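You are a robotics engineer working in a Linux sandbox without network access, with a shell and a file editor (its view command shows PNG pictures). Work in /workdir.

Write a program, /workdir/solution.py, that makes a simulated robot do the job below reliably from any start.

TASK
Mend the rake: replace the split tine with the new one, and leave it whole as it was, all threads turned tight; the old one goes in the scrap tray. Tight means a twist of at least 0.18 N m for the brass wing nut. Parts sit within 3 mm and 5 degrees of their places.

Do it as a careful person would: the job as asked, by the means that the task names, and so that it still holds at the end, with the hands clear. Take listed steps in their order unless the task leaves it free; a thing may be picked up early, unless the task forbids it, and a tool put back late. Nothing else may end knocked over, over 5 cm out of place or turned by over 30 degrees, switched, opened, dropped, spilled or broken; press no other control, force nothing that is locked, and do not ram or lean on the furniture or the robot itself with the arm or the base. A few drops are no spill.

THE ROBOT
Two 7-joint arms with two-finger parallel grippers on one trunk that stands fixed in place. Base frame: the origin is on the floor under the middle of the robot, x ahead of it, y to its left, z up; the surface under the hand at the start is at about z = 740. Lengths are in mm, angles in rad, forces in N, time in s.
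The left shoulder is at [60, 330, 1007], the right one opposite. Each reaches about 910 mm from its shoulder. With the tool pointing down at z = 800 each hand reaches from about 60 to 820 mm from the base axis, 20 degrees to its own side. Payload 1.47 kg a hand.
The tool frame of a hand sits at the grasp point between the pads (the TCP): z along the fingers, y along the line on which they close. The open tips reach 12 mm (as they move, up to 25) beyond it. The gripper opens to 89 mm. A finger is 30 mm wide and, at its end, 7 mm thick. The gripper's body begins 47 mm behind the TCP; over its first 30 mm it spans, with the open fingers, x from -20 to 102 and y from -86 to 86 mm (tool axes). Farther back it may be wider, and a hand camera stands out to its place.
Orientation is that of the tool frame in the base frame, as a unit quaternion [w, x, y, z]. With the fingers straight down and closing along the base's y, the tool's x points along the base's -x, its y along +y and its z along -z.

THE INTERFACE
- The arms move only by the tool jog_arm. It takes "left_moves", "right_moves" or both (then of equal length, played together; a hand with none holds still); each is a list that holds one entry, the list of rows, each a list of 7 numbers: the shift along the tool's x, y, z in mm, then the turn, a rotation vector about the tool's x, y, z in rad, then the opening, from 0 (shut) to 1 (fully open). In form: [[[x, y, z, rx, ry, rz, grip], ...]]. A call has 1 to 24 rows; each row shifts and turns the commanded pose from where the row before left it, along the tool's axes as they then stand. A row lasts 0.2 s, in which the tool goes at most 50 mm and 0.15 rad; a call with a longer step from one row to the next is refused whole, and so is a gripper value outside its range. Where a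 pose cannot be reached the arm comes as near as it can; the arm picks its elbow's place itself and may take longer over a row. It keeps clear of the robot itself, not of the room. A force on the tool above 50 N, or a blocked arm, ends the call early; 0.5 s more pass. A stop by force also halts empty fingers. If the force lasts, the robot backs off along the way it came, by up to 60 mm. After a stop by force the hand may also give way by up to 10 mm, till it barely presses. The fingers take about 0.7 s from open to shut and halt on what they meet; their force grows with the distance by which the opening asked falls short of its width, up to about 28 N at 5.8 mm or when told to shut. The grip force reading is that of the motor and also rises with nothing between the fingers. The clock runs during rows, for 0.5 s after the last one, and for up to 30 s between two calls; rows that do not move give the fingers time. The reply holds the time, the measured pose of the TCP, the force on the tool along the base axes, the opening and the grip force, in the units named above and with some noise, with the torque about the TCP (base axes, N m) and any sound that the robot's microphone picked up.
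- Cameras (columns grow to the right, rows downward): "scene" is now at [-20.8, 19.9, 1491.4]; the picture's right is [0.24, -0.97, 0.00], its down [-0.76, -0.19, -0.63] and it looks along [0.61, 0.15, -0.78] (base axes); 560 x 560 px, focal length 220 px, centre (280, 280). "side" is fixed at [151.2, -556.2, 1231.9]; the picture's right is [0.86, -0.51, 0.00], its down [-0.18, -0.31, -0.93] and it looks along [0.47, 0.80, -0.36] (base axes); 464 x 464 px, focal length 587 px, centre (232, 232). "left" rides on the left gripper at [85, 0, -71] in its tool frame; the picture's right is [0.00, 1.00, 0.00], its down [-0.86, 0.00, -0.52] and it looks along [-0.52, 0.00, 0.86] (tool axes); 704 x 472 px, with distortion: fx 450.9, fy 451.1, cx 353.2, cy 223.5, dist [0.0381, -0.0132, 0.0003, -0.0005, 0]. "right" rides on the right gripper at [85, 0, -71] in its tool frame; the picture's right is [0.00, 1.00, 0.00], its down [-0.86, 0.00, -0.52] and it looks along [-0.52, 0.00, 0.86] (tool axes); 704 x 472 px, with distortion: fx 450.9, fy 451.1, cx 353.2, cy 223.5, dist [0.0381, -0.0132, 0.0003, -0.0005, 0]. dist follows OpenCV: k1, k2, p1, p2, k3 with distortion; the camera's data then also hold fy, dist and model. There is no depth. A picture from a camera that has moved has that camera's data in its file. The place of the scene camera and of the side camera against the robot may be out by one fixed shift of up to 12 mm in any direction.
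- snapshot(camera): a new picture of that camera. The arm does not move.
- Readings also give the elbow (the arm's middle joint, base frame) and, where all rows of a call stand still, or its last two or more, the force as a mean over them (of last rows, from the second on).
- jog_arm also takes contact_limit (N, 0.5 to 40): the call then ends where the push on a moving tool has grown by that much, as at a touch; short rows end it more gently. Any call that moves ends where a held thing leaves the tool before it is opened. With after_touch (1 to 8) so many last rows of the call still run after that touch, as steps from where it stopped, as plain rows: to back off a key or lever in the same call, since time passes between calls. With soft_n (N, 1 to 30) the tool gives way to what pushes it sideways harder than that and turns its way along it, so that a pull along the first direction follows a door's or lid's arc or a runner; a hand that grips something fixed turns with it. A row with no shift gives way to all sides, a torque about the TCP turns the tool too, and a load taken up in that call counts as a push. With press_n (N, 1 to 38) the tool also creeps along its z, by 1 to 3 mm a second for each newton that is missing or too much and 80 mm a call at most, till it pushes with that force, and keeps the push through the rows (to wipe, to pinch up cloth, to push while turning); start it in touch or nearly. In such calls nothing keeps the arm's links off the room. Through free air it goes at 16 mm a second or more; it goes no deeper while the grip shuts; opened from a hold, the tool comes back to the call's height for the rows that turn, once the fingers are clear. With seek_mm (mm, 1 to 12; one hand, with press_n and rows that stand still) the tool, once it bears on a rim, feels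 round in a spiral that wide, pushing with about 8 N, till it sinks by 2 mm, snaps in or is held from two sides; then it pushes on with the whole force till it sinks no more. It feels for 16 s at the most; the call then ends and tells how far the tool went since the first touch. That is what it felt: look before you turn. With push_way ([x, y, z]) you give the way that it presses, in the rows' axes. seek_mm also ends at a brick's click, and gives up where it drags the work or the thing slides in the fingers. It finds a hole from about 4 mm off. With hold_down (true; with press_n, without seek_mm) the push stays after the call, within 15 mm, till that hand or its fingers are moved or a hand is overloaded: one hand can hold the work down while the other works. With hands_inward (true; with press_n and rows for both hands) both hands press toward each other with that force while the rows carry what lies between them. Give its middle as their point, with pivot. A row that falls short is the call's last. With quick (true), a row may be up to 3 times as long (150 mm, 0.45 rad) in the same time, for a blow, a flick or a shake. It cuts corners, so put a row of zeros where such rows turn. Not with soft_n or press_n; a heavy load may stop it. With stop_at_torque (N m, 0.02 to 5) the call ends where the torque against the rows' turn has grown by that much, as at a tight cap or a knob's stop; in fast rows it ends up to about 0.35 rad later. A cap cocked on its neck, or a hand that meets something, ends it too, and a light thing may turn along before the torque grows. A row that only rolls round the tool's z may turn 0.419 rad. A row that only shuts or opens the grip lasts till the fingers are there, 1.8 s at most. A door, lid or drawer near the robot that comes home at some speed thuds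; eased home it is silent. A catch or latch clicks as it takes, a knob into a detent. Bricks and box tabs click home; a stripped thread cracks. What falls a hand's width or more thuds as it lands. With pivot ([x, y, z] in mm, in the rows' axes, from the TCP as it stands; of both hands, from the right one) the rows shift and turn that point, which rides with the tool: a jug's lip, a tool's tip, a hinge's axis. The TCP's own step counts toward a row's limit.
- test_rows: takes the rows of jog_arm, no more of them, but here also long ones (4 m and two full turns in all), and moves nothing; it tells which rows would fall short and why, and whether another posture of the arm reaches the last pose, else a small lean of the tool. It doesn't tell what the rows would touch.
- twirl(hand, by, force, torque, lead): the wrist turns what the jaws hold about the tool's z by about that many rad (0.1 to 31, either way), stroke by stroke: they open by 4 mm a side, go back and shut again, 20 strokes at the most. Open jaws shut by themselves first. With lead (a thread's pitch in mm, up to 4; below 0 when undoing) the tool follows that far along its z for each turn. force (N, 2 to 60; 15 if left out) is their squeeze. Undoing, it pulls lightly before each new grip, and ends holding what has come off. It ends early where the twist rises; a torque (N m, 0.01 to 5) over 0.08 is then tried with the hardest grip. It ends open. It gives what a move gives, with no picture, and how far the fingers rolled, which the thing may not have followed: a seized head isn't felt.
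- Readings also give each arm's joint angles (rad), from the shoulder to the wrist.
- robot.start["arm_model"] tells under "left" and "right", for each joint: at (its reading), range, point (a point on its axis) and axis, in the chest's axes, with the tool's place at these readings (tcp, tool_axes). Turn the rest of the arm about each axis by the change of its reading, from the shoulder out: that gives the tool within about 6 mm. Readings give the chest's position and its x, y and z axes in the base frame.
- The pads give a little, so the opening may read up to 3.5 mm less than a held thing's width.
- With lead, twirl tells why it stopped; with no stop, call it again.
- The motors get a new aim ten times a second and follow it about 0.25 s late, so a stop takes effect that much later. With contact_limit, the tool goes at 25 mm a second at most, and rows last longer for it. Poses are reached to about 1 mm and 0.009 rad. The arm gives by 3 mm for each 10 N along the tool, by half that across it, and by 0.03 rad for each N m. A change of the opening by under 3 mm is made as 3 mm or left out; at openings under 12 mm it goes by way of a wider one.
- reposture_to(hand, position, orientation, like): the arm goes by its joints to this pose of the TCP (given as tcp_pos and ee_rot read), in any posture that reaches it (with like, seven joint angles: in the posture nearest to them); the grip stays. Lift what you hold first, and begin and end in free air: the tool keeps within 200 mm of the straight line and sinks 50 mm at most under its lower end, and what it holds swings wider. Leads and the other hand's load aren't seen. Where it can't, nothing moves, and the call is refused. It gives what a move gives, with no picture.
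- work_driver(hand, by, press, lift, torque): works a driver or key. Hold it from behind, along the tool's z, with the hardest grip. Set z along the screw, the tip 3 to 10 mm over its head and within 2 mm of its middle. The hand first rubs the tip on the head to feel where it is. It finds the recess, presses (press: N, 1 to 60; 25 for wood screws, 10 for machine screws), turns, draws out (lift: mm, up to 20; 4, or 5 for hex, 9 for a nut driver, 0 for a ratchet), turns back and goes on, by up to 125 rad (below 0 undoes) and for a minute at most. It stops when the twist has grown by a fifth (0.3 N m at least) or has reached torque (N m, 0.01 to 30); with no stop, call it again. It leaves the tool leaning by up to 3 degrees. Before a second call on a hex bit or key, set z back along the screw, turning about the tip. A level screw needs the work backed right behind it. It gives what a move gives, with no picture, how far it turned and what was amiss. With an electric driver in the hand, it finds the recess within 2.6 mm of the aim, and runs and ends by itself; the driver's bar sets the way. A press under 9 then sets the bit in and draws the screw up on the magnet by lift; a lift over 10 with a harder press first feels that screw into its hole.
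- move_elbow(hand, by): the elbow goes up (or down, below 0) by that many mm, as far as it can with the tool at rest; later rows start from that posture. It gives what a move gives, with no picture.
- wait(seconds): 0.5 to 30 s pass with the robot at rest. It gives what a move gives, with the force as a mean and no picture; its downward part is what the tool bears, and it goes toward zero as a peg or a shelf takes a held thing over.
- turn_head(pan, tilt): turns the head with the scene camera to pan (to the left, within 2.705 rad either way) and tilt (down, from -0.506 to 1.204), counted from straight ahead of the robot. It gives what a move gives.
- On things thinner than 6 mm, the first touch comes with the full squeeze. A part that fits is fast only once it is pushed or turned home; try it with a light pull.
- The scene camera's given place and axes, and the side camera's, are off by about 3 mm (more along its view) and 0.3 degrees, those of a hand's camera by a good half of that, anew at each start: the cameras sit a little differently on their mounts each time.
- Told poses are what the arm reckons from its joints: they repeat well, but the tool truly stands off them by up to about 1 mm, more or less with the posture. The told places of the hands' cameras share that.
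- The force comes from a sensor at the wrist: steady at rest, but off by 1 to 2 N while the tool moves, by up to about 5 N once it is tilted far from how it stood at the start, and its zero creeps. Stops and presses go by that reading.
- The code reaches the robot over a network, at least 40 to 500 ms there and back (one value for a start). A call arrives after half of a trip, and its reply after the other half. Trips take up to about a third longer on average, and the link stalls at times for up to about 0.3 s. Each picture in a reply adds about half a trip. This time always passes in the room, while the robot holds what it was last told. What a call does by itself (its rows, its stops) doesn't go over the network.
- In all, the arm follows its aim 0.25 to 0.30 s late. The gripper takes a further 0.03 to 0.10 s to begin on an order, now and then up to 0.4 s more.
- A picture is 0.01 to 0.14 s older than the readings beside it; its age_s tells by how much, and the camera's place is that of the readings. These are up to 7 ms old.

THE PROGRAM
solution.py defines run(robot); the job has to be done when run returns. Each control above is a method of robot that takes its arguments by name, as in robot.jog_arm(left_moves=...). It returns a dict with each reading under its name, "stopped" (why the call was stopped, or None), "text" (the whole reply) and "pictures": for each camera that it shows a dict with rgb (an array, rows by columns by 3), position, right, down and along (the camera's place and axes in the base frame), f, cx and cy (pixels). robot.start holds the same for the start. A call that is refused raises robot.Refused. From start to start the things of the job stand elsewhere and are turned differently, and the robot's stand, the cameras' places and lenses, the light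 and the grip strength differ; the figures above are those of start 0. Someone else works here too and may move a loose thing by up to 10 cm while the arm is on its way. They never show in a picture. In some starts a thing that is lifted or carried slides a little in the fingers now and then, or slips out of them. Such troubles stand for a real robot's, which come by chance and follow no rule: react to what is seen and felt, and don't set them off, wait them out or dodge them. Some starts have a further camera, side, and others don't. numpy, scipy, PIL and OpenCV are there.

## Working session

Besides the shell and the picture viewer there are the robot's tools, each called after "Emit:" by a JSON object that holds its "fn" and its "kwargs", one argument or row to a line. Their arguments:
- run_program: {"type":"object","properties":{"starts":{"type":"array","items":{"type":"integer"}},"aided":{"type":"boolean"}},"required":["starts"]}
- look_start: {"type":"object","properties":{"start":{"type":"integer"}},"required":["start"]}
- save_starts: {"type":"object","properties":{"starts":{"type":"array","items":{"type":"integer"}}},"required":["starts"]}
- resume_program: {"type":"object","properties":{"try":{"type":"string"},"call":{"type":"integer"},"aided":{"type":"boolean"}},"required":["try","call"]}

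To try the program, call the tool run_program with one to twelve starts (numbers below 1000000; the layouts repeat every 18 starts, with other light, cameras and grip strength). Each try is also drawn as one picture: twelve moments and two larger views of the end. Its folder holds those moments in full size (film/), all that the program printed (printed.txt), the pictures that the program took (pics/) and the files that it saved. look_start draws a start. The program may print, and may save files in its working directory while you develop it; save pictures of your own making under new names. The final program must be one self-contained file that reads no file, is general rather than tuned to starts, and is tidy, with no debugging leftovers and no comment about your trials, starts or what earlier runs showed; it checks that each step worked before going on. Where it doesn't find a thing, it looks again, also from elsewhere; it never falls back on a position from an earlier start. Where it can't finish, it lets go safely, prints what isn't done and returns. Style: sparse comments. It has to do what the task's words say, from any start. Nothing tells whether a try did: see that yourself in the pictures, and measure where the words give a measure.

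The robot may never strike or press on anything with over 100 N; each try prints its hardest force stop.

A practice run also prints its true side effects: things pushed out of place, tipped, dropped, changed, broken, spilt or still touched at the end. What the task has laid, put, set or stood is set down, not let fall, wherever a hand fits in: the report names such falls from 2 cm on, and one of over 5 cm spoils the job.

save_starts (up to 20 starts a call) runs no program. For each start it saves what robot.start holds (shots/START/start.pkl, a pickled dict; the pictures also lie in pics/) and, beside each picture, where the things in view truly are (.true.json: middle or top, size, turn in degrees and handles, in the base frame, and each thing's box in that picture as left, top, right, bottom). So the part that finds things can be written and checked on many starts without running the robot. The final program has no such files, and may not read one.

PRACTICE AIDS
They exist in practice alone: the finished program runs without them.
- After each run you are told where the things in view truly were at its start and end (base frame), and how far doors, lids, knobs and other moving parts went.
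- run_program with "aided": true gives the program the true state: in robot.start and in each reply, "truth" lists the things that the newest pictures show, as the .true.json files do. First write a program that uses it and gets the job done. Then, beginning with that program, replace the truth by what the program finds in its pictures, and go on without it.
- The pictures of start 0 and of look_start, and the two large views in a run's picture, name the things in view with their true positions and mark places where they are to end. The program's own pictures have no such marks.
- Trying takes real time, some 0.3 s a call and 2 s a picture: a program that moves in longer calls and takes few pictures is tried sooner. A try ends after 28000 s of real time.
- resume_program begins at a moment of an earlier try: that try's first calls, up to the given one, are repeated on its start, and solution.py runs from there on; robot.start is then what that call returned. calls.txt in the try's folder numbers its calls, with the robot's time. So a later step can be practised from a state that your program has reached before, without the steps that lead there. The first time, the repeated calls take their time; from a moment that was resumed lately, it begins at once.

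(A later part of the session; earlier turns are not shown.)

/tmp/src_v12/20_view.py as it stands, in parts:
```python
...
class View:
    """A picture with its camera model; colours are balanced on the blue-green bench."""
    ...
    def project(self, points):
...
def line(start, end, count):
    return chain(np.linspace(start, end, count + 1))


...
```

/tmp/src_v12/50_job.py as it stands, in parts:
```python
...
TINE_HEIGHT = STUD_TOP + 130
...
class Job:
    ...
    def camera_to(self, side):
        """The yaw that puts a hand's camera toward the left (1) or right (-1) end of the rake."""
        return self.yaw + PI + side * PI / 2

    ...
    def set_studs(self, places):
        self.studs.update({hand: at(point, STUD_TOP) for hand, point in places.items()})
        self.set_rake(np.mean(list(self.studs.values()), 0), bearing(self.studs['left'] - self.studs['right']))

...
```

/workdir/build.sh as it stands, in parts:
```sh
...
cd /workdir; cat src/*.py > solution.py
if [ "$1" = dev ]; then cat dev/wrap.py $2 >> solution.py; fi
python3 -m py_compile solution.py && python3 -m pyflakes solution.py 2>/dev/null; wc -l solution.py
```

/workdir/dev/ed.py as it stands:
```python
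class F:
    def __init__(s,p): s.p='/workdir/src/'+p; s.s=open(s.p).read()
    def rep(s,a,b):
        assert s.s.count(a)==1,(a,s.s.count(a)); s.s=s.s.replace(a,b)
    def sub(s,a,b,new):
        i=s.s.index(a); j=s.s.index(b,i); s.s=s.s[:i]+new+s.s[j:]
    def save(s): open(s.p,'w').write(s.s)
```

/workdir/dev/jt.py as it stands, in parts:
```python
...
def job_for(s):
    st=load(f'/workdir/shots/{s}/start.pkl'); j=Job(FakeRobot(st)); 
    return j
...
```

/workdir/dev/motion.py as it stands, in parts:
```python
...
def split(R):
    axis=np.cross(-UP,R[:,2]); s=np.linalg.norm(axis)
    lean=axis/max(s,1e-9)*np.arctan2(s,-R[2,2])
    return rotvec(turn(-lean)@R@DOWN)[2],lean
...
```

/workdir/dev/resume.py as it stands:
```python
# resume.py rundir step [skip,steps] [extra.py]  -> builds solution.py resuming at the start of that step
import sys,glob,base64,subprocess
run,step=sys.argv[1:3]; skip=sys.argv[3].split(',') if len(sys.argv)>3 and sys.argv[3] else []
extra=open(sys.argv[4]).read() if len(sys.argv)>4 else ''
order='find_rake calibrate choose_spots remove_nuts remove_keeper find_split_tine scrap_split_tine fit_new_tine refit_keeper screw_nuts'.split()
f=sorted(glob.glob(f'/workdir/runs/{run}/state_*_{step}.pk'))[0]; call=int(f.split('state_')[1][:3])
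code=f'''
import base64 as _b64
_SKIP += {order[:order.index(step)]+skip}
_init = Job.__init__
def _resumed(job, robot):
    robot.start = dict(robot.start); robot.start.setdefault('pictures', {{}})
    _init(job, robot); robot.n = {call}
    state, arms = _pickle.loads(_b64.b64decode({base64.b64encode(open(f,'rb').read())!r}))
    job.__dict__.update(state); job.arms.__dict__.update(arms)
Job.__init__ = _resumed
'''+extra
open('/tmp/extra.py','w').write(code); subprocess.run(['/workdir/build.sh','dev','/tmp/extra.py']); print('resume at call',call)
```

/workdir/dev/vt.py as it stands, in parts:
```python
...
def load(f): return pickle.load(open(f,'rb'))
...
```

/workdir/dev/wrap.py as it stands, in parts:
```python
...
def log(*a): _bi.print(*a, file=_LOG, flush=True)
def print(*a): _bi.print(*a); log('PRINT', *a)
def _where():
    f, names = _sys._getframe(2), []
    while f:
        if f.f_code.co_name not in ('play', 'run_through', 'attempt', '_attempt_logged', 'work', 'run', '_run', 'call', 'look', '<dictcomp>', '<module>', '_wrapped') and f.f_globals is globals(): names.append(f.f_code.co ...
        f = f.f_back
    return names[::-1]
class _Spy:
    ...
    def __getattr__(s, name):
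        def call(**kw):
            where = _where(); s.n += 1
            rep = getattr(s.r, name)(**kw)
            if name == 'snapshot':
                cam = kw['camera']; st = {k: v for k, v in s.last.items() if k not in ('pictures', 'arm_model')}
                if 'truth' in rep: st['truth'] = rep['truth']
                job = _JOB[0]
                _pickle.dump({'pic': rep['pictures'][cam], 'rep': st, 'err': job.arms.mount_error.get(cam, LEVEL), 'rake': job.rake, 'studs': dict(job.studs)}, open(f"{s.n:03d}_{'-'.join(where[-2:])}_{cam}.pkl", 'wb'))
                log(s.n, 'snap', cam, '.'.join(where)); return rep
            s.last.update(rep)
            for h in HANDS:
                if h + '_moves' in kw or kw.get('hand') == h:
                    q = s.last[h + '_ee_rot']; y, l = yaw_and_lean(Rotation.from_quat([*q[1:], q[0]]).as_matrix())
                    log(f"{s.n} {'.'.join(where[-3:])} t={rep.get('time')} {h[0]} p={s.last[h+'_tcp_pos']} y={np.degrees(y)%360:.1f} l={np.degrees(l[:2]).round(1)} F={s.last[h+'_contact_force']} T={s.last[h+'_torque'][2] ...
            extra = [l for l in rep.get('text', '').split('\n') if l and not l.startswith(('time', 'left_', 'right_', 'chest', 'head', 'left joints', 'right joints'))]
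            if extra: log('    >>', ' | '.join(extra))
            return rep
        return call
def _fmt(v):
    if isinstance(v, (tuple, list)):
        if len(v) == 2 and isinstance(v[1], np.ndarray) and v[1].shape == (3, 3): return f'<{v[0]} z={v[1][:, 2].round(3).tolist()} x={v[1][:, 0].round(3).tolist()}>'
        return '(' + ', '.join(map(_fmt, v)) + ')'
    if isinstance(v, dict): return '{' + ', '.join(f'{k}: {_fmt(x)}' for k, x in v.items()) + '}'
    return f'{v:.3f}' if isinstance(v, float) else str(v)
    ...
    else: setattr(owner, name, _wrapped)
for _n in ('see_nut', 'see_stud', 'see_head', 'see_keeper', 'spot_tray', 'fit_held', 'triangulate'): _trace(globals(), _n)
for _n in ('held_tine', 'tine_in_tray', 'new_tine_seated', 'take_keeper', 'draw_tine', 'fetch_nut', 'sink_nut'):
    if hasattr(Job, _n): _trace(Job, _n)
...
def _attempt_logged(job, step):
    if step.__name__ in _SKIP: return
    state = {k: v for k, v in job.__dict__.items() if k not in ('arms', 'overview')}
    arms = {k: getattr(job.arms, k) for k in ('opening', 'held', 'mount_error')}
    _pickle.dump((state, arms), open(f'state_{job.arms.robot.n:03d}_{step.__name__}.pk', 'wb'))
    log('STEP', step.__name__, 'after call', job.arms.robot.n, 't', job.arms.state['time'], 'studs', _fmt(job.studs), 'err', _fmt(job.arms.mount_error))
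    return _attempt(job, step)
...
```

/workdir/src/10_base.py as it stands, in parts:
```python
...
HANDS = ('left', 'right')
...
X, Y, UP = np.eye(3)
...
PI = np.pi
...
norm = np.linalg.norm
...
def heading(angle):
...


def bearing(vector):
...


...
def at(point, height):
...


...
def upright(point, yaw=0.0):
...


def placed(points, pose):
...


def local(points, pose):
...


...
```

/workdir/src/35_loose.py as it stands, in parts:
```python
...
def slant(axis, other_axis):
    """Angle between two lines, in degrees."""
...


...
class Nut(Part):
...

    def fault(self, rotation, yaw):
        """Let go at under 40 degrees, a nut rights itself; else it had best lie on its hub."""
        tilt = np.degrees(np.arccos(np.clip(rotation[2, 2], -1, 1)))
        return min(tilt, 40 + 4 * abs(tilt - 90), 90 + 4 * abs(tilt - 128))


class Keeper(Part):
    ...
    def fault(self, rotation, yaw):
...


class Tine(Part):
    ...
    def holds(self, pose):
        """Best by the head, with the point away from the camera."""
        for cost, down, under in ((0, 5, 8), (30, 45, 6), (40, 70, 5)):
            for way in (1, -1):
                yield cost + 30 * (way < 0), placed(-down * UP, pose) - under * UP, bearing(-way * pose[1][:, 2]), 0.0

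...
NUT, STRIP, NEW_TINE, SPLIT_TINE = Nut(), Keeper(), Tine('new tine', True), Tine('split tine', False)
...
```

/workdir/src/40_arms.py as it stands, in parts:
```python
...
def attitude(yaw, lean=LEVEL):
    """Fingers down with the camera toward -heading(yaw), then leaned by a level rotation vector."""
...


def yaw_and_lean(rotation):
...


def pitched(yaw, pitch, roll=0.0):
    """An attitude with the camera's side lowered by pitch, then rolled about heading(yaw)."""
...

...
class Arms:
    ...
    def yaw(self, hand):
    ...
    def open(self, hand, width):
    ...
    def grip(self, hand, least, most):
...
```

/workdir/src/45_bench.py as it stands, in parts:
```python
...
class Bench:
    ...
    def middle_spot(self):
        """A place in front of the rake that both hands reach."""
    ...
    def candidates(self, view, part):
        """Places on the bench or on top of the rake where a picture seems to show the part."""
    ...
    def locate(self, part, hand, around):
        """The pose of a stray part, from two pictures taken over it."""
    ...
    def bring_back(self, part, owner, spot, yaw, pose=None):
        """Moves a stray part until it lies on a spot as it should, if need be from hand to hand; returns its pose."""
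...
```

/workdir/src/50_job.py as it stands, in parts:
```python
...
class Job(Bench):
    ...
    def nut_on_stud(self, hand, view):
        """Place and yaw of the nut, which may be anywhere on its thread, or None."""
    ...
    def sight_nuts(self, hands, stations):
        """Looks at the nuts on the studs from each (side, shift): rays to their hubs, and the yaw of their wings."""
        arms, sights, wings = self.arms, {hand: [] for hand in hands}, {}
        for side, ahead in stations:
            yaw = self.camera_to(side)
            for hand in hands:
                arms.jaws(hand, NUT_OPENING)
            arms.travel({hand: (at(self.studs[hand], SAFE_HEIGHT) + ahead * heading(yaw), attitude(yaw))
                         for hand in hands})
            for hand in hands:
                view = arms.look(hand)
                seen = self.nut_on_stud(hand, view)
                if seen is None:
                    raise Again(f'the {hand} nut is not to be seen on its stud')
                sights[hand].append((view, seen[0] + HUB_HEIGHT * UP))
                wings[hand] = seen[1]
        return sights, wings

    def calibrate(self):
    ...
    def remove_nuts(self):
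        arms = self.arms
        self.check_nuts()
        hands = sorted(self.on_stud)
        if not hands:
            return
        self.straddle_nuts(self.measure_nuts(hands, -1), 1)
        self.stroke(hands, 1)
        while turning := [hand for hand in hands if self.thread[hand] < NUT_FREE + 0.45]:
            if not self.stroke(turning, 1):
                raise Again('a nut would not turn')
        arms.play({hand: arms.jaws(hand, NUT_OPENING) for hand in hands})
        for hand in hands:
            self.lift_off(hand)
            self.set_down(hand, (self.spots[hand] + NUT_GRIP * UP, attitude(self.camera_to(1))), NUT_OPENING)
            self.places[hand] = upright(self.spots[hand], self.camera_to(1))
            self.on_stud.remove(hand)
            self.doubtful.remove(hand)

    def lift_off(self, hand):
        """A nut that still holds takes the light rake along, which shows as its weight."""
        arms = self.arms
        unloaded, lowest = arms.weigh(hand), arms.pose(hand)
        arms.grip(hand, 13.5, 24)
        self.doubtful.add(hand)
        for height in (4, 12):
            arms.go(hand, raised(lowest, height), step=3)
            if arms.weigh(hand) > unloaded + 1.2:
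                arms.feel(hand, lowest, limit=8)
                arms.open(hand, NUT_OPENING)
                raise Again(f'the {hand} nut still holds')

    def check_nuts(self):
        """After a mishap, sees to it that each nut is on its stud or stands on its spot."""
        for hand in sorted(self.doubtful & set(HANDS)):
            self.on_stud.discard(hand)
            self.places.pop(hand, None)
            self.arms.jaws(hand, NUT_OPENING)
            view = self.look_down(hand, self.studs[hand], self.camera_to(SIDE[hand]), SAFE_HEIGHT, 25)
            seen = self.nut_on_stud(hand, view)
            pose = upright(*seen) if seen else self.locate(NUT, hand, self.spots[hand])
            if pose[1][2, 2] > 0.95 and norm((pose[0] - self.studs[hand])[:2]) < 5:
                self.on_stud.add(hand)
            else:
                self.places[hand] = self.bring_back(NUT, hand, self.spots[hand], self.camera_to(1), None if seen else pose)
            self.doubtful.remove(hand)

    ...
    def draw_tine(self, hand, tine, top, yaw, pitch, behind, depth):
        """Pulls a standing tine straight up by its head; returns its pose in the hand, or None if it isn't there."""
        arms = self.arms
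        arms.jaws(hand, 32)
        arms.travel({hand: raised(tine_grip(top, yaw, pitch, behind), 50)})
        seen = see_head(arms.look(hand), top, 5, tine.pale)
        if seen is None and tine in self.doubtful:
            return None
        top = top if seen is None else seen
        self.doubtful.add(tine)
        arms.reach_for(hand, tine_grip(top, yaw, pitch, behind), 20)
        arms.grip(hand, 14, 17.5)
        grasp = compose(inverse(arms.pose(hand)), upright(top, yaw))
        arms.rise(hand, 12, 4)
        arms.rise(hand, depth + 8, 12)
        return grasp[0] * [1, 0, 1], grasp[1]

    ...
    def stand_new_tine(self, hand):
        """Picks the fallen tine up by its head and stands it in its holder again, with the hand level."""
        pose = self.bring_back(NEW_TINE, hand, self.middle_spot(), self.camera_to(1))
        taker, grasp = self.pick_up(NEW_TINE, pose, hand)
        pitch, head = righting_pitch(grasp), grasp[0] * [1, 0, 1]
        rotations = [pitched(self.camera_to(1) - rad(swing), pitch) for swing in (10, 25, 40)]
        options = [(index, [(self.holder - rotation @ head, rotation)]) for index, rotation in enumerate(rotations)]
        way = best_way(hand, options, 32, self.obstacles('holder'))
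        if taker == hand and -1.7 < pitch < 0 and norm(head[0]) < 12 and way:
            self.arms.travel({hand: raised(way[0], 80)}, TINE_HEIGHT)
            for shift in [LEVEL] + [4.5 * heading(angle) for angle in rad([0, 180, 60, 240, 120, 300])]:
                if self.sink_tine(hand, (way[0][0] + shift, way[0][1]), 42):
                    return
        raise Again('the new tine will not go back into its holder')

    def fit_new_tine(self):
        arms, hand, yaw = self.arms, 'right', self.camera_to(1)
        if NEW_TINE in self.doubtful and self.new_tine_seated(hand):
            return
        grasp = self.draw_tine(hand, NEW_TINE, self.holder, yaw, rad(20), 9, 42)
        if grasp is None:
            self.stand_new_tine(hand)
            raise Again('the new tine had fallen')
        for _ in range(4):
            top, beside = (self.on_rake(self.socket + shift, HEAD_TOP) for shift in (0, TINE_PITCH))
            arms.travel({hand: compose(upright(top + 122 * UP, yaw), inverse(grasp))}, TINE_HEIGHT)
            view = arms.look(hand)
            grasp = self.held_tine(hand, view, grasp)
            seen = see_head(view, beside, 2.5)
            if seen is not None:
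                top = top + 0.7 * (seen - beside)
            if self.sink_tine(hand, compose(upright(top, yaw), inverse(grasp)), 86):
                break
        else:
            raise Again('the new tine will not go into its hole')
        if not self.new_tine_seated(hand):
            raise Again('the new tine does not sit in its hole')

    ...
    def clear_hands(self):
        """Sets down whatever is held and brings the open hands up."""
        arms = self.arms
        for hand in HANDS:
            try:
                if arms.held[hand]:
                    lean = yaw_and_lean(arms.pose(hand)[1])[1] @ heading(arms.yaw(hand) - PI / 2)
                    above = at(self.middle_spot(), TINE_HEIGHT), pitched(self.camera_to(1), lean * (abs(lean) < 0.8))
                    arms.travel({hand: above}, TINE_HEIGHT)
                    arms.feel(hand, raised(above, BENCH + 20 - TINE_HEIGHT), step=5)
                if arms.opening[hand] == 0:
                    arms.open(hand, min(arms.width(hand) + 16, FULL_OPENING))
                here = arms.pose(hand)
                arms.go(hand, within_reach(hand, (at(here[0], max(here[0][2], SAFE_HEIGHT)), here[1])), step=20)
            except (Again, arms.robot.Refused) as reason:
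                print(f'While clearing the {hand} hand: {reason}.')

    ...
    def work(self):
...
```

```bash
cd /workdir; cat > /tmp/e.py <<'E'
exec(open('/workdir/dev/ed.py').read())
f=F('50_job.py')
f.rep('''            seen = self.nut_on_stud(hand, view)
            pose = upright(*seen) if seen else self.locate(NUT, hand, self.spots[hand])
            if pose[1][2, 2] > 0.95 and norm((pose[0] - self.studs[hand])[:2]) < 5:
                self.on_stud.add(hand)
            else:
                self.places[hand] = self.bring_back(NUT, hand, self.spots[hand], self.camera_to(1), None if seen else pose)
''','''            seen = self.nut_on_stud(hand, view)
            if seen and over_stud(upright(*seen)) or over_stud(pose := self.locate(NUT, hand, self.spots[hand])):
                self.on_stud.add(hand)
            else:
                self.places[hand] = self.bring_back(NUT, hand, self.spots[hand], self.camera_to(1), pose)
''')
f.rep('''stands on its spot."""
''','''stands on its spot."""
        def over_stud(pose):
            return pose[1][2, 2] > 0.95 and norm((pose[0] - self.studs[hand])[:2]) < 5

''')
f.rep('''        if not hands:
            return
''','''        if not hands:
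            return
        self.doubtful.update(hands)
''')
f.rep('''        arms.grip(hand, 13.5, 24)
        self.doubtful.add(hand)
''','''        arms.grip(hand, 13.5, 24)
''')
f.rep("and tine in self.doubtful","and tine.name in self.doubtful")
f.rep("self.doubtful.add(tine)","self.doubtful.add(tine.name)")
f.rep("if NEW_TINE in self.doubtful","if NEW_TINE.name in self.doubtful")
f.rep("norm(head[0]) < 12","abs(head[0]) < 12")
f.rep('''                    lean = yaw_and_lean(arms.pose(hand)[1])[1] @ heading(arms.yaw(hand) - PI / 2)
                    above = at(self.middle_spot(), TINE_HEIGHT), pitched(self.camera_to(1), lean * (abs(lean) < 0.8))
''','''                    above = at(self.middle_spot(), TINE_HEIGHT), attitude(self.camera_to(1))
''')
f.save()
f=F('35_loose.py')
f.sub('''        """Best by the head, with''',"    def fault(self, rotation, yaw):\n        return slant(rotation[:, 2], heading",'''        """The new tine is best held by its head, with the point away from the camera."""
        for down, radius in ((5, 8), (45, 6), (70, 5)):
            for way in (1, -1):
                cost = 0.7 * (down - 5) + 30 * (way < 0) if self.pale else abs(down - 45)
                yield cost, placed(-down * UP, pose) - radius * UP, bearing(-way * pose[1][:, 2]), 0.0

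''')
f.save()
s=open('dev/wrap.py').read()
s=s.replace("if step.__name__ in _SKIP: return\n","if step.__name__ in _SKIP: return True\n")
s=s.replace("'fetch_nut', 'sink_nut')","'fetch_nut', 'sink_nut', 'locate', 'pick_up', 'keeper_seated', 'sink_tine')")
s=s.replace("'fit_held', 'triangulate')","'fit_held', 'triangulate', 'fit_silhouette')")
s=s.replace("'studs': dict(job.studs)}","'studs': dict(job.studs), 'places': dict(job.places), 'on_stud': set(job.on_stud)}")
s=s.replace("            rep = getattr(s.r, name)(**kw)\n","            rep = _inject(s, kw) if name == 'jog_arm' and _SLIP else getattr(s.r, name)(**kw)\n")
s=s.replace("                log(s.n, 'snap', cam, '.'.join(where)); return rep","""                log(s.n, 'snap', cam, '.'.join(where[-4:]))
                if 'locate' in where:
                    for t in rep.get('truth', []):
                        if 'tilt' in t and (t['tilt'] > 3 or t['centre'][2] < 790) and 'tray' not in t['name']: log('       T', t['name'], t['centre'], t['yaw'], t['tilt'], t['foot_top_z'])
                return rep""")
s=s.replace("""w={s.last[h+'_grip_width']}")""","""w={s.last[h+'_grip_width']} j={np.round(s.last[h+'_joint angles'], 1)[[0, 1, 4]].tolist()}")""")
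s=s.replace("def _fmt(v):","""_SLIP, _PLAN = {}, {}
def _inject(s, kw):
    for h in list(_SLIP):
        if h + '_moves' not in kw: continue
        rows = kw[h + '_moves'][0]
        if rows[0][6] > 0: del _SLIP[h]; log('    (no slip injected)'); continue
        if _SLIP[h] >= len(rows): _SLIP[h] -= len(rows); continue
        k = _SLIP.pop(h); w = min((s.last[h + '_grip_width'] + 7) / 88.8, 1)
        s.r.jog_arm(**{h + '_moves': [rows[:k] + [[0] * 6 + [w]]][:24]})
        rep = dict(s.r.jog_arm(**{h + '_moves': [[[0] * 6 + [w]] * 3 + [[0] * 7] * 2]})); s.n += 1
        log('    INJECTED slip', h, rep[h + '_tcp_pos']); rep[h + '_grip_width'] = 0.0
        return rep
    return s.r.jog_arm(**kw)
_grip = Arms.grip
def _gripped(arms, hand, least, most):
    _grip(arms, hand, least, most)
    names = _where(); step = [n for n in names if n in ('remove_nuts', 'remove_keeper', 'scrap_split_tine', 'fit_new_tine', 'refit_keeper', 'screw_nuts')]
    key = (step[0] if step else '', hand, 'pick_up' in names)
    if _PLAN.get(key): _SLIP[hand] = _PLAN[key].pop(0); log('    slip planned', key, _SLIP[hand])
Arms.grip = _gripped
def _fmt(v):""")
open('dev/wrap.py','w').write(s)
s=open('dev/resume.py').read()
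s=s.replace("calibrate choose_spots","calibrate find_tray find_spare choose_spots")
open('dev/resume.py','w').write(s)
E
python3 /tmp/e.py; cat > dev/slips.py <<'E'
def _main(job):
    rng = np.random.default_rng(int(abs(sum(job.arms.state['left_joint angles'])) * 1e4) + _SEED)
    for step, lo, hi in (('remove_nuts', 8, 24), ('remove_keeper', 8, 18), ('scrap_split_tine', 14, 34), ('fit_new_tine', 12, 28), ('refit_keeper', 2, 20), ('screw_nuts', 4, 26)):
        for h in HANDS: _PLAN[step, h, False] = [int(rng.integers(lo, hi))]
    job.work()
_SEED = 0
E
./build.sh dev dev/slips.py
cat > /tmp/a.py <<'E'
exec(open('/workdir/dev/jt.py').read())
def sil(v,part,pose):
    out=[]
    P=placed(part.points,pose); px=v.project(P)
    for p,q in zip(np.split(P,part.cuts),np.split(px,part.cuts)):
        h=cv2.convexHull(q.astype(np.float32),returnPoints=False)[:,0]; h=np.r_[h,h[0]]
        out+=[line(p[a],p[b],1+int(norm(p[a]-p[b])/2)) for a,b in zip(h,h[1:])]
    return np.vstack(out)
j=job_for(0)
for f in sorted(glob.glob('runs/012_start3[23]*/*look_down*.pkl')):
    d=load(f); v=View(d['pic'],d['err']); j.set_studs(d['studs']); j.on_stud=set()
    t=time.time(); out={p.name:[np.round(local(c,j.rake)).astype(int).tolist() for c in j.candidates(v,p)] for p in (NUT,STRIP,NEW_TINE,SPLIT_TINE)}
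    print(f[14:40],{k:x for k,x in out.items() if x},round(time.time()-t,1))
E
python3 /tmp/a.py
```

```text
1748 solution.py
327/058_keeper_on_rake-loo {'keeper': [[0, -41, 122]], 'split tine': [[-35, 224, 0], [36, 215, 0], [-35, 218, 0], [20, 61, 122], [-21, 64, 122]]} 0.3
327/075_search-look_down_l {'nut': [[-149, 213, 0]], 'keeper': [[-161, -5, 0], [-101, 99, 122]]} 0.3
327/084_lay_in_tray-look_d {'nut': [[-149, 213, 0]], 'keeper': [[-165, -4, 0], [-98, 108, 122]]} 0.3
327/090_lay_in_tray-look_d {'nut': [[-150, 213, 0]], 'keeper': [[-166, -4, 0], [-92, 114, 122]]} 0.4
327/092_search-look_down_r {'nut': [[-151, -213, 0]], 'new tine': [[1, -182, 0]], 'split tine': [[7, -66, 0], [7, -65, 0], [7, -66, 0]]} 0.4
327/109_search-look_down_r {'nut': [[85, 184, 0], [-149, 216, 0]], 'keeper': [[-165, -2, 0]]} 0.5
327/127_keeper_on_rake-loo {'keeper': [[0, -48, 122]], 'split tine': [[37, 217, 0], [20, 73, 122]]} 0.3
327/129_search-look_down_l {'nut': [[-149, 213, 0]], 'keeper': [[110, -121, 0], [0, 13, 122]], 'split tine': [[45, 278, 0]]} 0.4
327/141_still_on_stud-look {'nut': [[-96, 97, 0]], 'keeper': [[0, 46, 122]], 'split tine': [[-34, -154, 0]]} 0.4
327/143_search-look_down_l {'nut': [[-97, 99, 0]], 'keeper': [[110, -123, 0], [2, 13, 122]]} 0.5
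327/145_search-look_down_l {} 0.2
327/147_search-look_down_l {'nut': [[-97, 98, 0], [-150, -214, 0]], 'keeper': [[75, -62, 0], [0, 0, 122]], 'split tine': [[-16, -234, 0]]} 0.6
327/153_search-look_down_l {'nut': [[-97, 97, 0], [-149, -216, 0]], 'keeper': [[76, -60, 0], [0, -1, 122]]} 0.6
327/159_search-look_down_l {'nut': [[-97, 98, 0], [-150, -217, 0]], 'keeper': [[76, -60, 0], [0, 0, 122]]} 0.5
327/165_search-look_down_l {'nut': [[-96, 97, 0], [-149, -214, 0]], 'keeper': [[72, -56, 0], [0, -1, 122]], 'split tine': [[-54, -29, 122]]} 0.6
327/171_search-look_down_l {'nut': [[-96, 98, 0], [-148, -215, 0]], 'keeper': [[78, -61, 0], [0, -1, 122]], 'split tine': [[-18, -236, 0], [-18, -260, 0]]} 0.5
334/059_keeper_on_rake-loo {'nut': [[95, 62, 0]], 'keeper': [[0, -23, 122]], 'split tine': [[36, 220, 0], [-35, 216, 0], [20, 58, 122], [-19, 60, 122]]} 0.3
334/076_search-look_down_l {'nut': [[-149, 213, 0]], 'keeper': [[-162, -2, 0], [-99, 109, 122]]} 0.3
334/085_lay_in_tray-look_d {'nut': [[-149, 214, 0]], 'keeper': [[-161, 3, 0]]} 0.3
334/091_lay_in_tray-look_d {'nut': [[-150, 214, 0]], 'keeper': [[-161, 5, 0]]} 0.4
334/093_search-look_down_r {'nut': [[-149, -215, 0], [133, 133, 0], [95, 134, 0]], 'new tine': [[1, -179, 0]], 'split tine': [[1, 70, 0], [61, 147, 0]]} 0.6
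334/110_search-look_down_r {'nut': [[88, 3, 0], [83, 55, 0], [81, 98, 0], [81, 183, 0], [-148, 215, 0], [-10, -53, 122]], 'keeper': [[-164, -1, 0]], 'split tine': [[13, -30, 0]]} 1.0
334/134_keeper_on_rake-loo {'keeper': [[0, -27, 122]], 'split tine': [[21, 53, 122], [-19, 62, 122]]} 0.3
334/136_search-look_down_l {'nut': [[-151, 213, 0]], 'keeper': [[107, -115, 0], [-1, 11, 122]], 'new tine': [[-374, 280, 0]]} 0.4
334/150_search-look_down_r {'nut': [[-148, -215, 0], [23, 18, 0], [67, 37, 0], [-20, -108, 122]], 'keeper': [[111, 125, 0], [4, 4, 122]], 'new tine': [[-372, -272, 0]]} 1.0
334/156_search-look_down_r {'nut': [[-131, -289, 0], [20, -20, 0], [65, 42, 0], [66, 43, 0]], 'keeper': [[113, 126, 0], [3, 3, 122]], 'new tine': [[-370, -273, 0]]} 0.9
```

```bash
cd /workdir && ls && wc -l src/* && cat build.sh && cat dev/wrap.py && cat dev/slips.py
```

```text
__pycache__
bak
build.sh
dev
pics
runs
shots
solution.py
src
start0
summ.py
   97 src/10_base.py
  160 src/20_view.py
  177 src/30_parts.py
  164 src/35_loose.py
  223 src/40_arms.py
  174 src/45_bench.py
  655 src/50_job.py
 1650 total
#!/bin/bash
# build.sh [dev [extra.py]]
cd /workdir; cat src/*.py > solution.py
if [ "$1" = dev ]; then cat dev/wrap.py $2 >> solution.py; fi
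python3 -m py_compile solution.py && python3 -m pyflakes solution.py 2>/dev/null; wc -l solution.py


# ======== development wrapper (not part of the final program)
import pickle as _pickle, sys as _sys, time as _time, traceback as _tb, builtins as _bi
np.set_printoptions(precision=2, suppress=True, linewidth=250)
_LOG = open('log.txt', 'w')
def log(*a): _bi.print(*a, file=_LOG, flush=True)
def print(*a): _bi.print(*a); log('PRINT', *a)
def _where():
    f, names = _sys._getframe(2), []
    while f:
        if f.f_code.co_name not in ('play', 'run_through', 'attempt', '_attempt_logged', 'work', 'run', '_run', 'call', 'look', '<dictcomp>', '<module>', '_wrapped') and f.f_globals is globals(): names.append(f.f_code.co_name)
        f = f.f_back
    return names[::-1]
class _Spy:
    def __init__(s, r): s.r = r; s.start = r.start; s.Refused = r.Refused; s.n = 0; s.last = dict(r.start)
    def __getattr__(s, name):
        def call(**kw):
            where = _where(); s.n += 1
            rep = _inject(s, kw) if name == 'jog_arm' and _SLIP else getattr(s.r, name)(**kw)
            if name == 'snapshot':
                cam = kw['camera']; st = {k: v for k, v in s.last.items() if k not in ('pictures', 'arm_model')}
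                if 'truth' in rep: st['truth'] = rep['truth']
                job = _JOB[0]
                _pickle.dump({'pic': rep['pictures'][cam], 'rep': st, 'err': job.arms.mount_error.get(cam, LEVEL), 'rake': job.rake, 'studs': dict(job.studs), 'places': dict(job.places), 'on_stud': set(job.on_stud)}, open(f"{s.n:03d}_{'-'.join(where[-2:])}_{cam}.pkl", 'wb'))
                log(s.n, 'snap', cam, '.'.join(where[-4:]))
                if 'locate' in where:
                    for t in rep.get('truth', []):
                        if 'tilt' in t and (t['tilt'] > 3 or t['centre'][2] < 790) and 'tray' not in t['name']: log('       T', t['name'], t['centre'], t['yaw'], t['tilt'], t['foot_top_z'])
                return rep
            s.last.update(rep)
            for h in HANDS:
                if h + '_moves' in kw or kw.get('hand') == h:
                    q = s.last[h + '_ee_rot']; y, l = yaw_and_lean(Rotation.from_quat([*q[1:], q[0]]).as_matrix())
                    log(f"{s.n} {'.'.join(where[-3:])} t={rep.get('time')} {h[0]} p={s.last[h+'_tcp_pos']} y={np.degrees(y)%360:.1f} l={np.degrees(l[:2]).round(1)} F={s.last[h+'_contact_force']} T={s.last[h+'_torque'][2]} w={s.last[h+'_grip_width']} j={np.round(s.last[h+'_joint angles'], 1)[[0, 1, 4]].tolist()}")
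            extra = [l for l in rep.get('text', '').split('\n') if l and not l.startswith(('time', 'left_', 'right_', 'chest', 'head', 'left joints', 'right joints'))]
            if extra: log('    >>', ' | '.join(extra))
            return rep
        return call
_SLIP, _PLAN = {}, {}
def _inject(s, kw):
    for h in list(_SLIP):
        if h + '_moves' not in kw: continue
        rows = kw[h + '_moves'][0]
        if rows[0][6] > 0: del _SLIP[h]; log('    (no slip injected)'); continue
        if _SLIP[h] >= len(rows): _SLIP[h] -= len(rows); continue
        k = _SLIP.pop(h); w = min((s.last[h + '_grip_width'] + 7) / 88.8, 1)
        s.r.jog_arm(**{h + '_moves': [rows[:k] + [[0] * 6 + [w]]][:24]})
        rep = dict(s.r.jog_arm(**{h + '_moves': [[[0] * 6 + [w]] * 3 + [[0] * 7] * 2]})); s.n += 1
        log('    INJECTED slip', h, rep[h + '_tcp_pos']); rep[h + '_grip_width'] = 0.0
        return rep
    return s.r.jog_arm(**kw)
_grip = Arms.grip
def _gripped(arms, hand, least, most):
    _grip(arms, hand, least, most)
    names = _where(); step = [n for n in names if n in ('remove_nuts', 'remove_keeper', 'scrap_split_tine', 'fit_new_tine', 'refit_keeper', 'screw_nuts')]
    key = (step[0] if step else '', hand, 'pick_up' in names)
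    if _PLAN.get(key): _SLIP[hand] = _PLAN[key].pop(0); log('    slip planned', key, _SLIP[hand])
Arms.grip = _gripped
def _fmt(v):
    if isinstance(v, (tuple, list)):
        if len(v) == 2 and isinstance(v[1], np.ndarray) and v[1].shape == (3, 3): return f'<{v[0]} z={v[1][:, 2].round(3).tolist()} x={v[1][:, 0].round(3).tolist()}>'
        return '(' + ', '.join(map(_fmt, v)) + ')'
    if isinstance(v, dict): return '{' + ', '.join(f'{k}: {_fmt(x)}' for k, x in v.items()) + '}'
    return f'{v:.3f}' if isinstance(v, float) else str(v)
def _trace(owner, name):
    f = owner[name] if isinstance(owner, dict) else getattr(owner, name)
    def _wrapped(*a, **k):
        r = f(*a, **k); log('      ', name, '->', _fmt(r)); return r
    if isinstance(owner, dict): owner[name] = _wrapped
    else: setattr(owner, name, _wrapped)
for _n in ('see_nut', 'see_stud', 'see_head', 'see_keeper', 'spot_tray', 'fit_held', 'triangulate', 'fit_silhouette'): _trace(globals(), _n)
for _n in ('held_tine', 'tine_in_tray', 'new_tine_seated', 'take_keeper', 'draw_tine', 'fetch_nut', 'sink_nut', 'locate', 'pick_up', 'keeper_seated', 'sink_tine'):
    if hasattr(Job, _n): _trace(Job, _n)
_JOB = [None]
_SKIP = []
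_attempt = Job.attempt
def _attempt_logged(job, step):
    if step.__name__ in _SKIP: return True
    state = {k: v for k, v in job.__dict__.items() if k not in ('arms', 'overview')}
    arms = {k: getattr(job.arms, k) for k in ('opening', 'held', 'mount_error')}
    _pickle.dump((state, arms), open(f'state_{job.arms.robot.n:03d}_{step.__name__}.pk', 'wb'))
    log('STEP', step.__name__, 'after call', job.arms.robot.n, 't', job.arms.state['time'], 'studs', _fmt(job.studs), 'err', _fmt(job.arms.mount_error))
    return _attempt(job, step)
Job.attempt = _attempt_logged
def run(robot):
    spy = _Spy(robot); _JOB[0] = job = Job(spy)
    try: _main(job)
    except Exception:
        log(_tb.format_exc()); _bi.print(_tb.format_exc()[-900:])
    _bi.print('time', spy.last['time'], 'calls', spy.n)
def _main(job): job.work()
def _main(job):
    rng = np.random.default_rng(int(abs(sum(job.arms.state['left_joint angles'])) * 1e4) + _SEED)
    for step, lo, hi in (('remove_nuts', 8, 24), ('remove_keeper', 8, 18), ('scrap_split_tine', 14, 34), ('fit_new_tine', 12, 28), ('refit_keeper', 2, 20), ('screw_nuts', 4, 26)):
        for h in HANDS: _PLAN[step, h, False] = [int(rng.integers(lo, hi))]
    job.work()
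_SEED = 0
```

```bash
cd /workdir && cat src/10_base.py src/20_view.py
```

```text
"""Mend the rake: wing nuts off, keeper off, split tine to the tray, new tine in, keeper on, nuts tight."""
import copy
import itertools

import cv2
import numpy as np
from scipy.spatial.transform import Rotation

HANDS = ('left', 'right')
SIDE = {'left': 1, 'right': -1}
X, Y, UP = np.eye(3)
LEVEL = np.zeros(3)
PI = np.pi
rad = np.radians
norm = np.linalg.norm

# Heights above the floor and sizes of the parts, in mm.
BENCH = 740.0
BEAM_TOP = BENCH + 107.5
HEAD_TOP = BENCH + 122.0
KEEPER_TOP = BENCH + 134.0
STUD_TOP = BENCH + 146.0
SPARE_TOP = BENCH + 108.0
TRAY_FLOOR = BENCH + 4.0
TRAY_RIM = BENCH + 25.0
STUD_SPAN, TINE_PITCH, TINES = 112.0, 28.0, 7
KEEPER = np.array([256.0, 22.0, 12.0])
TRAY = np.array([140.0, 110.0])
HUB_RADIUS, HUB_HEIGHT = 8.4, 12.5
WING = np.array([(8.3, 3.0), (15.3, 5.3), (17.5, 18.0), (17.0, 20.3), (15.5, 21.0), (12.5, 20.3), (7.5, 12.5)])
HEAD_RADIUS, HEAD_HEIGHT, TINE_LENGTH = 8.0, 14.5, 100.0


    """A step went wrong and has to be begun again."""


def turn(vector):
    return cv2.Rodrigues(np.asarray(vector, float))[0]


def rotvec(matrix):
    return Rotation.from_matrix(matrix).as_rotvec()


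def heading(angle):
    return np.array([np.cos(angle), np.sin(angle), 0.0])


def bearing(vector):
    return np.arctan2(vector[1], vector[0])


def unit(vector):
    return vector / norm(vector)


def at(point, height):
    return np.array([point[0], point[1], height], float)


def near(angle, reference, period=2 * PI):
    return angle + period * np.round((reference - angle) / period)


def raised(pose, by):
    return pose[0] + by * UP, pose[1]


def backed(pose, by):
    return pose[0] - by * pose[1][:, 2], pose[1]


def upright(point, yaw=0.0):
    return np.asarray(point, float), turn(yaw * UP)


def placed(points, pose):
    return points @ pose[1].T + pose[0]


def local(points, pose):
    return (points - pose[0]) @ pose[1]


def compose(outer, inner):
    return placed(inner[0], outer), outer[1] @ inner[1]


def inverse(pose):
    return -pose[0] @ pose[1], pose[1].T


def cube(middle, reach):
    """A box is a pose with a low and a high corner."""
    return upright(middle), np.full(3, -reach), np.full(3, reach)


# ---------------------------------------------------------------- pictures

class View:
    """A picture with its camera model; colours are balanced on the blue-green bench."""

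    def __init__(self, picture, mount_error=LEVEL):
        self.axes = np.array([picture['right'], picture['down'], picture['along']], float)
        self.eye = np.array(picture['position'], float) + mount_error @ self.axes
        self.focal = np.array([picture['f'], picture.get('fy', picture['f'])], float)
        self.centre = np.array([picture['cx'], picture['cy']], float)
        self.dist = np.array(picture.get('dist', np.zeros(5)), float)
        self.image = cv2.GaussianBlur(picture['rgb'].astype(np.float32), (0, 0), 0.7)
        self.size = np.array(self.image.shape[1::-1])
        red, green, blue = np.log(self.image + 4).transpose(2, 0, 1)
        warm, cool, light = red - green, blue - green, self.image[..., 1]
        bench = (warm < -0.2) & (light > 60) & (self.image.max(2) < 250)
        if bench.mean() > 0.02:
            warm, cool = warm - np.median(warm[bench]) - 0.43, cool - np.median(cool[bench]) - 0.03
            light = light / np.median(light[bench])
        else:
            light = light / np.median(light)
        self.light = light
        self.bench = (warm < -0.22) & (cool > -0.25) & (light > 0.3)
        self.red = (warm > 0.42) & (warm + cool > 0.15) & (light > 0.1)
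        self.yellow = (cool < -0.17) & (cool < -0.75 * warm) & (cool < -0.17 + 0.5 * warm) & (light > 0.15)
        self.brass = self.yellow & (cool < -0.5) & (cool < -0.35 - 1.5 * warm)
        self.grey = (abs(warm) < 0.17) & (abs(cool) < 0.17) & (light > 0.3)
        self.dark = light < 0.3

    def hues(self):
        """The same view without shading."""
        other, logs = copy.copy(self), np.log(self.image + 15)
        other.image = 100 + 400 * (logs - logs.mean(2, keepdims=True))
        return other

    def project(self, points):
        seen = (np.asarray(points, float) - self.eye) @ self.axes.T
        flat = np.clip(seen[..., :2] / np.maximum(seen[..., 2:], 1e-3), -1.4, 1.4)
        k1, k2, p1, p2, k3 = self.dist
        x, y = flat[..., 0], flat[..., 1]
        r2 = x * x + y * y
        gain = 1 + r2 * (k1 + r2 * (k2 + r2 * k3))
        bent = [x * gain + 2 * p1 * x * y + p2 * (r2 + 2 * x * x), y * gain + p1 * (r2 + 2 * y * y) + 2 * p2 * x * y]
        return np.stack(bent, -1) * self.focal + self.centre

    def rays(self, pixels):
        flat = ((np.asarray(pixels, float) - self.centre) / self.focal).reshape(-1, 1, 2)
        flat = cv2.undistortPoints(flat, np.eye(3), self.dist).reshape(-1, 2)
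        return np.c_[flat, np.ones(len(flat))] @ self.axes

    def lift(self, pixels, height):
        """Where the rays through the pixels meet a level plane."""
        rays = self.rays(pixels)
        return self.eye + rays * ((height - self.eye[2]) / np.minimum(rays[:, 2:], -0.05))

    def inside(self, pixels, margin=2):
        return np.all((pixels > margin) & (pixels < self.size - 1 - margin), axis=-1)

    def sample(self, layer, pixels):
        grid = np.asarray(pixels, np.float32).reshape(-1, pixels.shape[-2], 2)
        values = cv2.remap(np.asarray(layer, np.float32), grid, None, cv2.INTER_LINEAR, borderMode=cv2.BORDER_REPLICATE)
        return values.reshape(pixels.shape[:-1] + layer.shape[2:])

    def share(self, layer, points):
        """Mean of a layer over those of the points that are in the picture."""
        pixels = self.project(points)
        seen = self.inside(pixels)
        return float(self.sample(layer, pixels)[seen].mean()) if seen.any() else 0.0

    def covered(self, boxes):
        """Mask of the pixels that show one of the boxes."""
        mask = np.zeros(self.light.shape, np.uint8)
        for pose, low, high in boxes:
            points = placed(np.stack(np.meshgrid(*np.linspace(low, high, 7).T), -1).reshape(-1, 3), pose)
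            points = points[(points - self.eye) @ self.axes[2] > 20]
            if len(points):
                cv2.fillConvexPoly(mask, cv2.convexHull(self.project(points).astype(np.int32)), 1)
        return mask.astype(bool)

    def blobs(self, mask, height, least=12):
        """Connected patches of a mask, laid on a level plane."""
        count, labels, stats, _ = cv2.connectedComponentsWithStats(mask.astype(np.uint8))
        for index in np.flatnonzero(stats[:, cv2.CC_STAT_AREA] >= least):
            if index:
                pixels = np.argwhere(labels == index)[:, ::-1]
                yield Blob(self.lift(pixels[::1 + len(pixels) // 4000], height), self.inside(pixels).all())


class Blob:
    def __init__(self, points, whole):
        self.points, self.whole = points, whole
        middle, sides, angle = cv2.minAreaRect(points[:, :2].astype(np.float32))
        self.middle = at(middle, points[0, 2])
        self.length, self.width = max(sides), min(sides)
        self.yaw = rad(angle) + (PI / 2 if sides[1] > sides[0] else 0)


# An outline is an array of short segments, n x 2 x 3.

def chain(points):
    points = np.asarray(points, float)
    return np.stack([points[:-1], points[1:]], 1)


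def line(start, end, count):
    return chain(np.linspace(start, end, count + 1))


def ring(radius, height, start=0.0, end=2 * PI, count=32):
    angles = np.linspace(start, end, count + 1)
    return chain(np.c_[radius * np.cos(angles), radius * np.sin(angles), np.full(count + 1, height)])


def crossings(view, outline):
    ends = view.project(outline)
    along = ends[:, 1] - ends[:, 0]
    return ends.mean(1), along[:, ::-1] * [1, -1] / (norm(along, axis=1, keepdims=True) + 1e-9)


def contrast(view, pixels, across):
    ahead, behind = view.sample(view.image, pixels + across), view.sample(view.image, pixels - across)
    return norm(ahead - behind, axis=-1) / ((ahead + behind).mean(-1) / 2 + 40) * view.inside(pixels)


def slide_to_edges(view, outline, reach, normal=UP):
    """The shift within a plane, up to about reach, that lays an outline best on the picture's edges."""
    middle = outline.mean((0, 1))
    pixels, normals = crossings(view, outline)
    origin = view.project(middle)
    span = int(reach * view.focal[0] / norm(middle - view.eye)) + 1
    shifts = np.mgrid[-span:span + 1, -span:span + 1].reshape(2, -1).T[:, None]
    score = np.minimum(contrast(view, pixels + shifts, 1.2 * normals), 0.4).mean(1)
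    ray = view.rays(origin + shifts[score.argmax()])[0]
    return view.eye + ray * ((middle - view.eye) @ normal) / (ray @ normal) - middle


def fit_edges(view, model, guess, spread, reaches=(3, 2, 1.5, 1.5)):
    """Refines the numbers of model(numbers) -> outline; returns them and the share of the outline found."""
    guess, spread = np.array(guess, float), np.array(spread, float)
    numbers = guess.copy()
    for reach in reaches:
        pixels, normals = crossings(view, model(numbers))
        steps = np.arange(-reach - 0.5, reach + 0.6, 0.25)
        edge = contrast(view, pixels[:, None] + steps[:, None] * normals[:, None], 0.7 * normals[:, None])
        peaks = (edge[:, 1:-1] >= edge[:, :-2]) & (edge[:, 1:-1] > edge[:, 2:])
        ranked = peaks * edge[:, 1:-1] * np.exp(-(steps[1:-1] / reach) ** 2)
        offset = steps[1:-1][ranked.argmax(1)]
        strength = np.clip(ranked.max(1) / 0.12, 0, 1) ** 2
        slopes = np.stack([((crossings(view, model(numbers + nudge))[0] - pixels) * normals).sum(1) / 0.01
                           for nudge in np.diag(0.01 * spread)], 1)
        change = np.zeros(len(numbers))
        for _ in range(4):
            weight = strength / (1 + ((offset - slopes @ change) / (0.35 * reach)) ** 2) ** 2
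            change = np.linalg.solve(slopes.T * weight @ slopes + np.eye(len(numbers)),
                                     slopes.T * weight @ offset + (guess - numbers) / spread)
        numbers = numbers + change * spread
    found = (strength > 0.25) & (abs(offset - slopes @ change) < 1.0)
    return numbers, found.sum() / max(view.inside(pixels).sum(), len(pixels) / 2)
```

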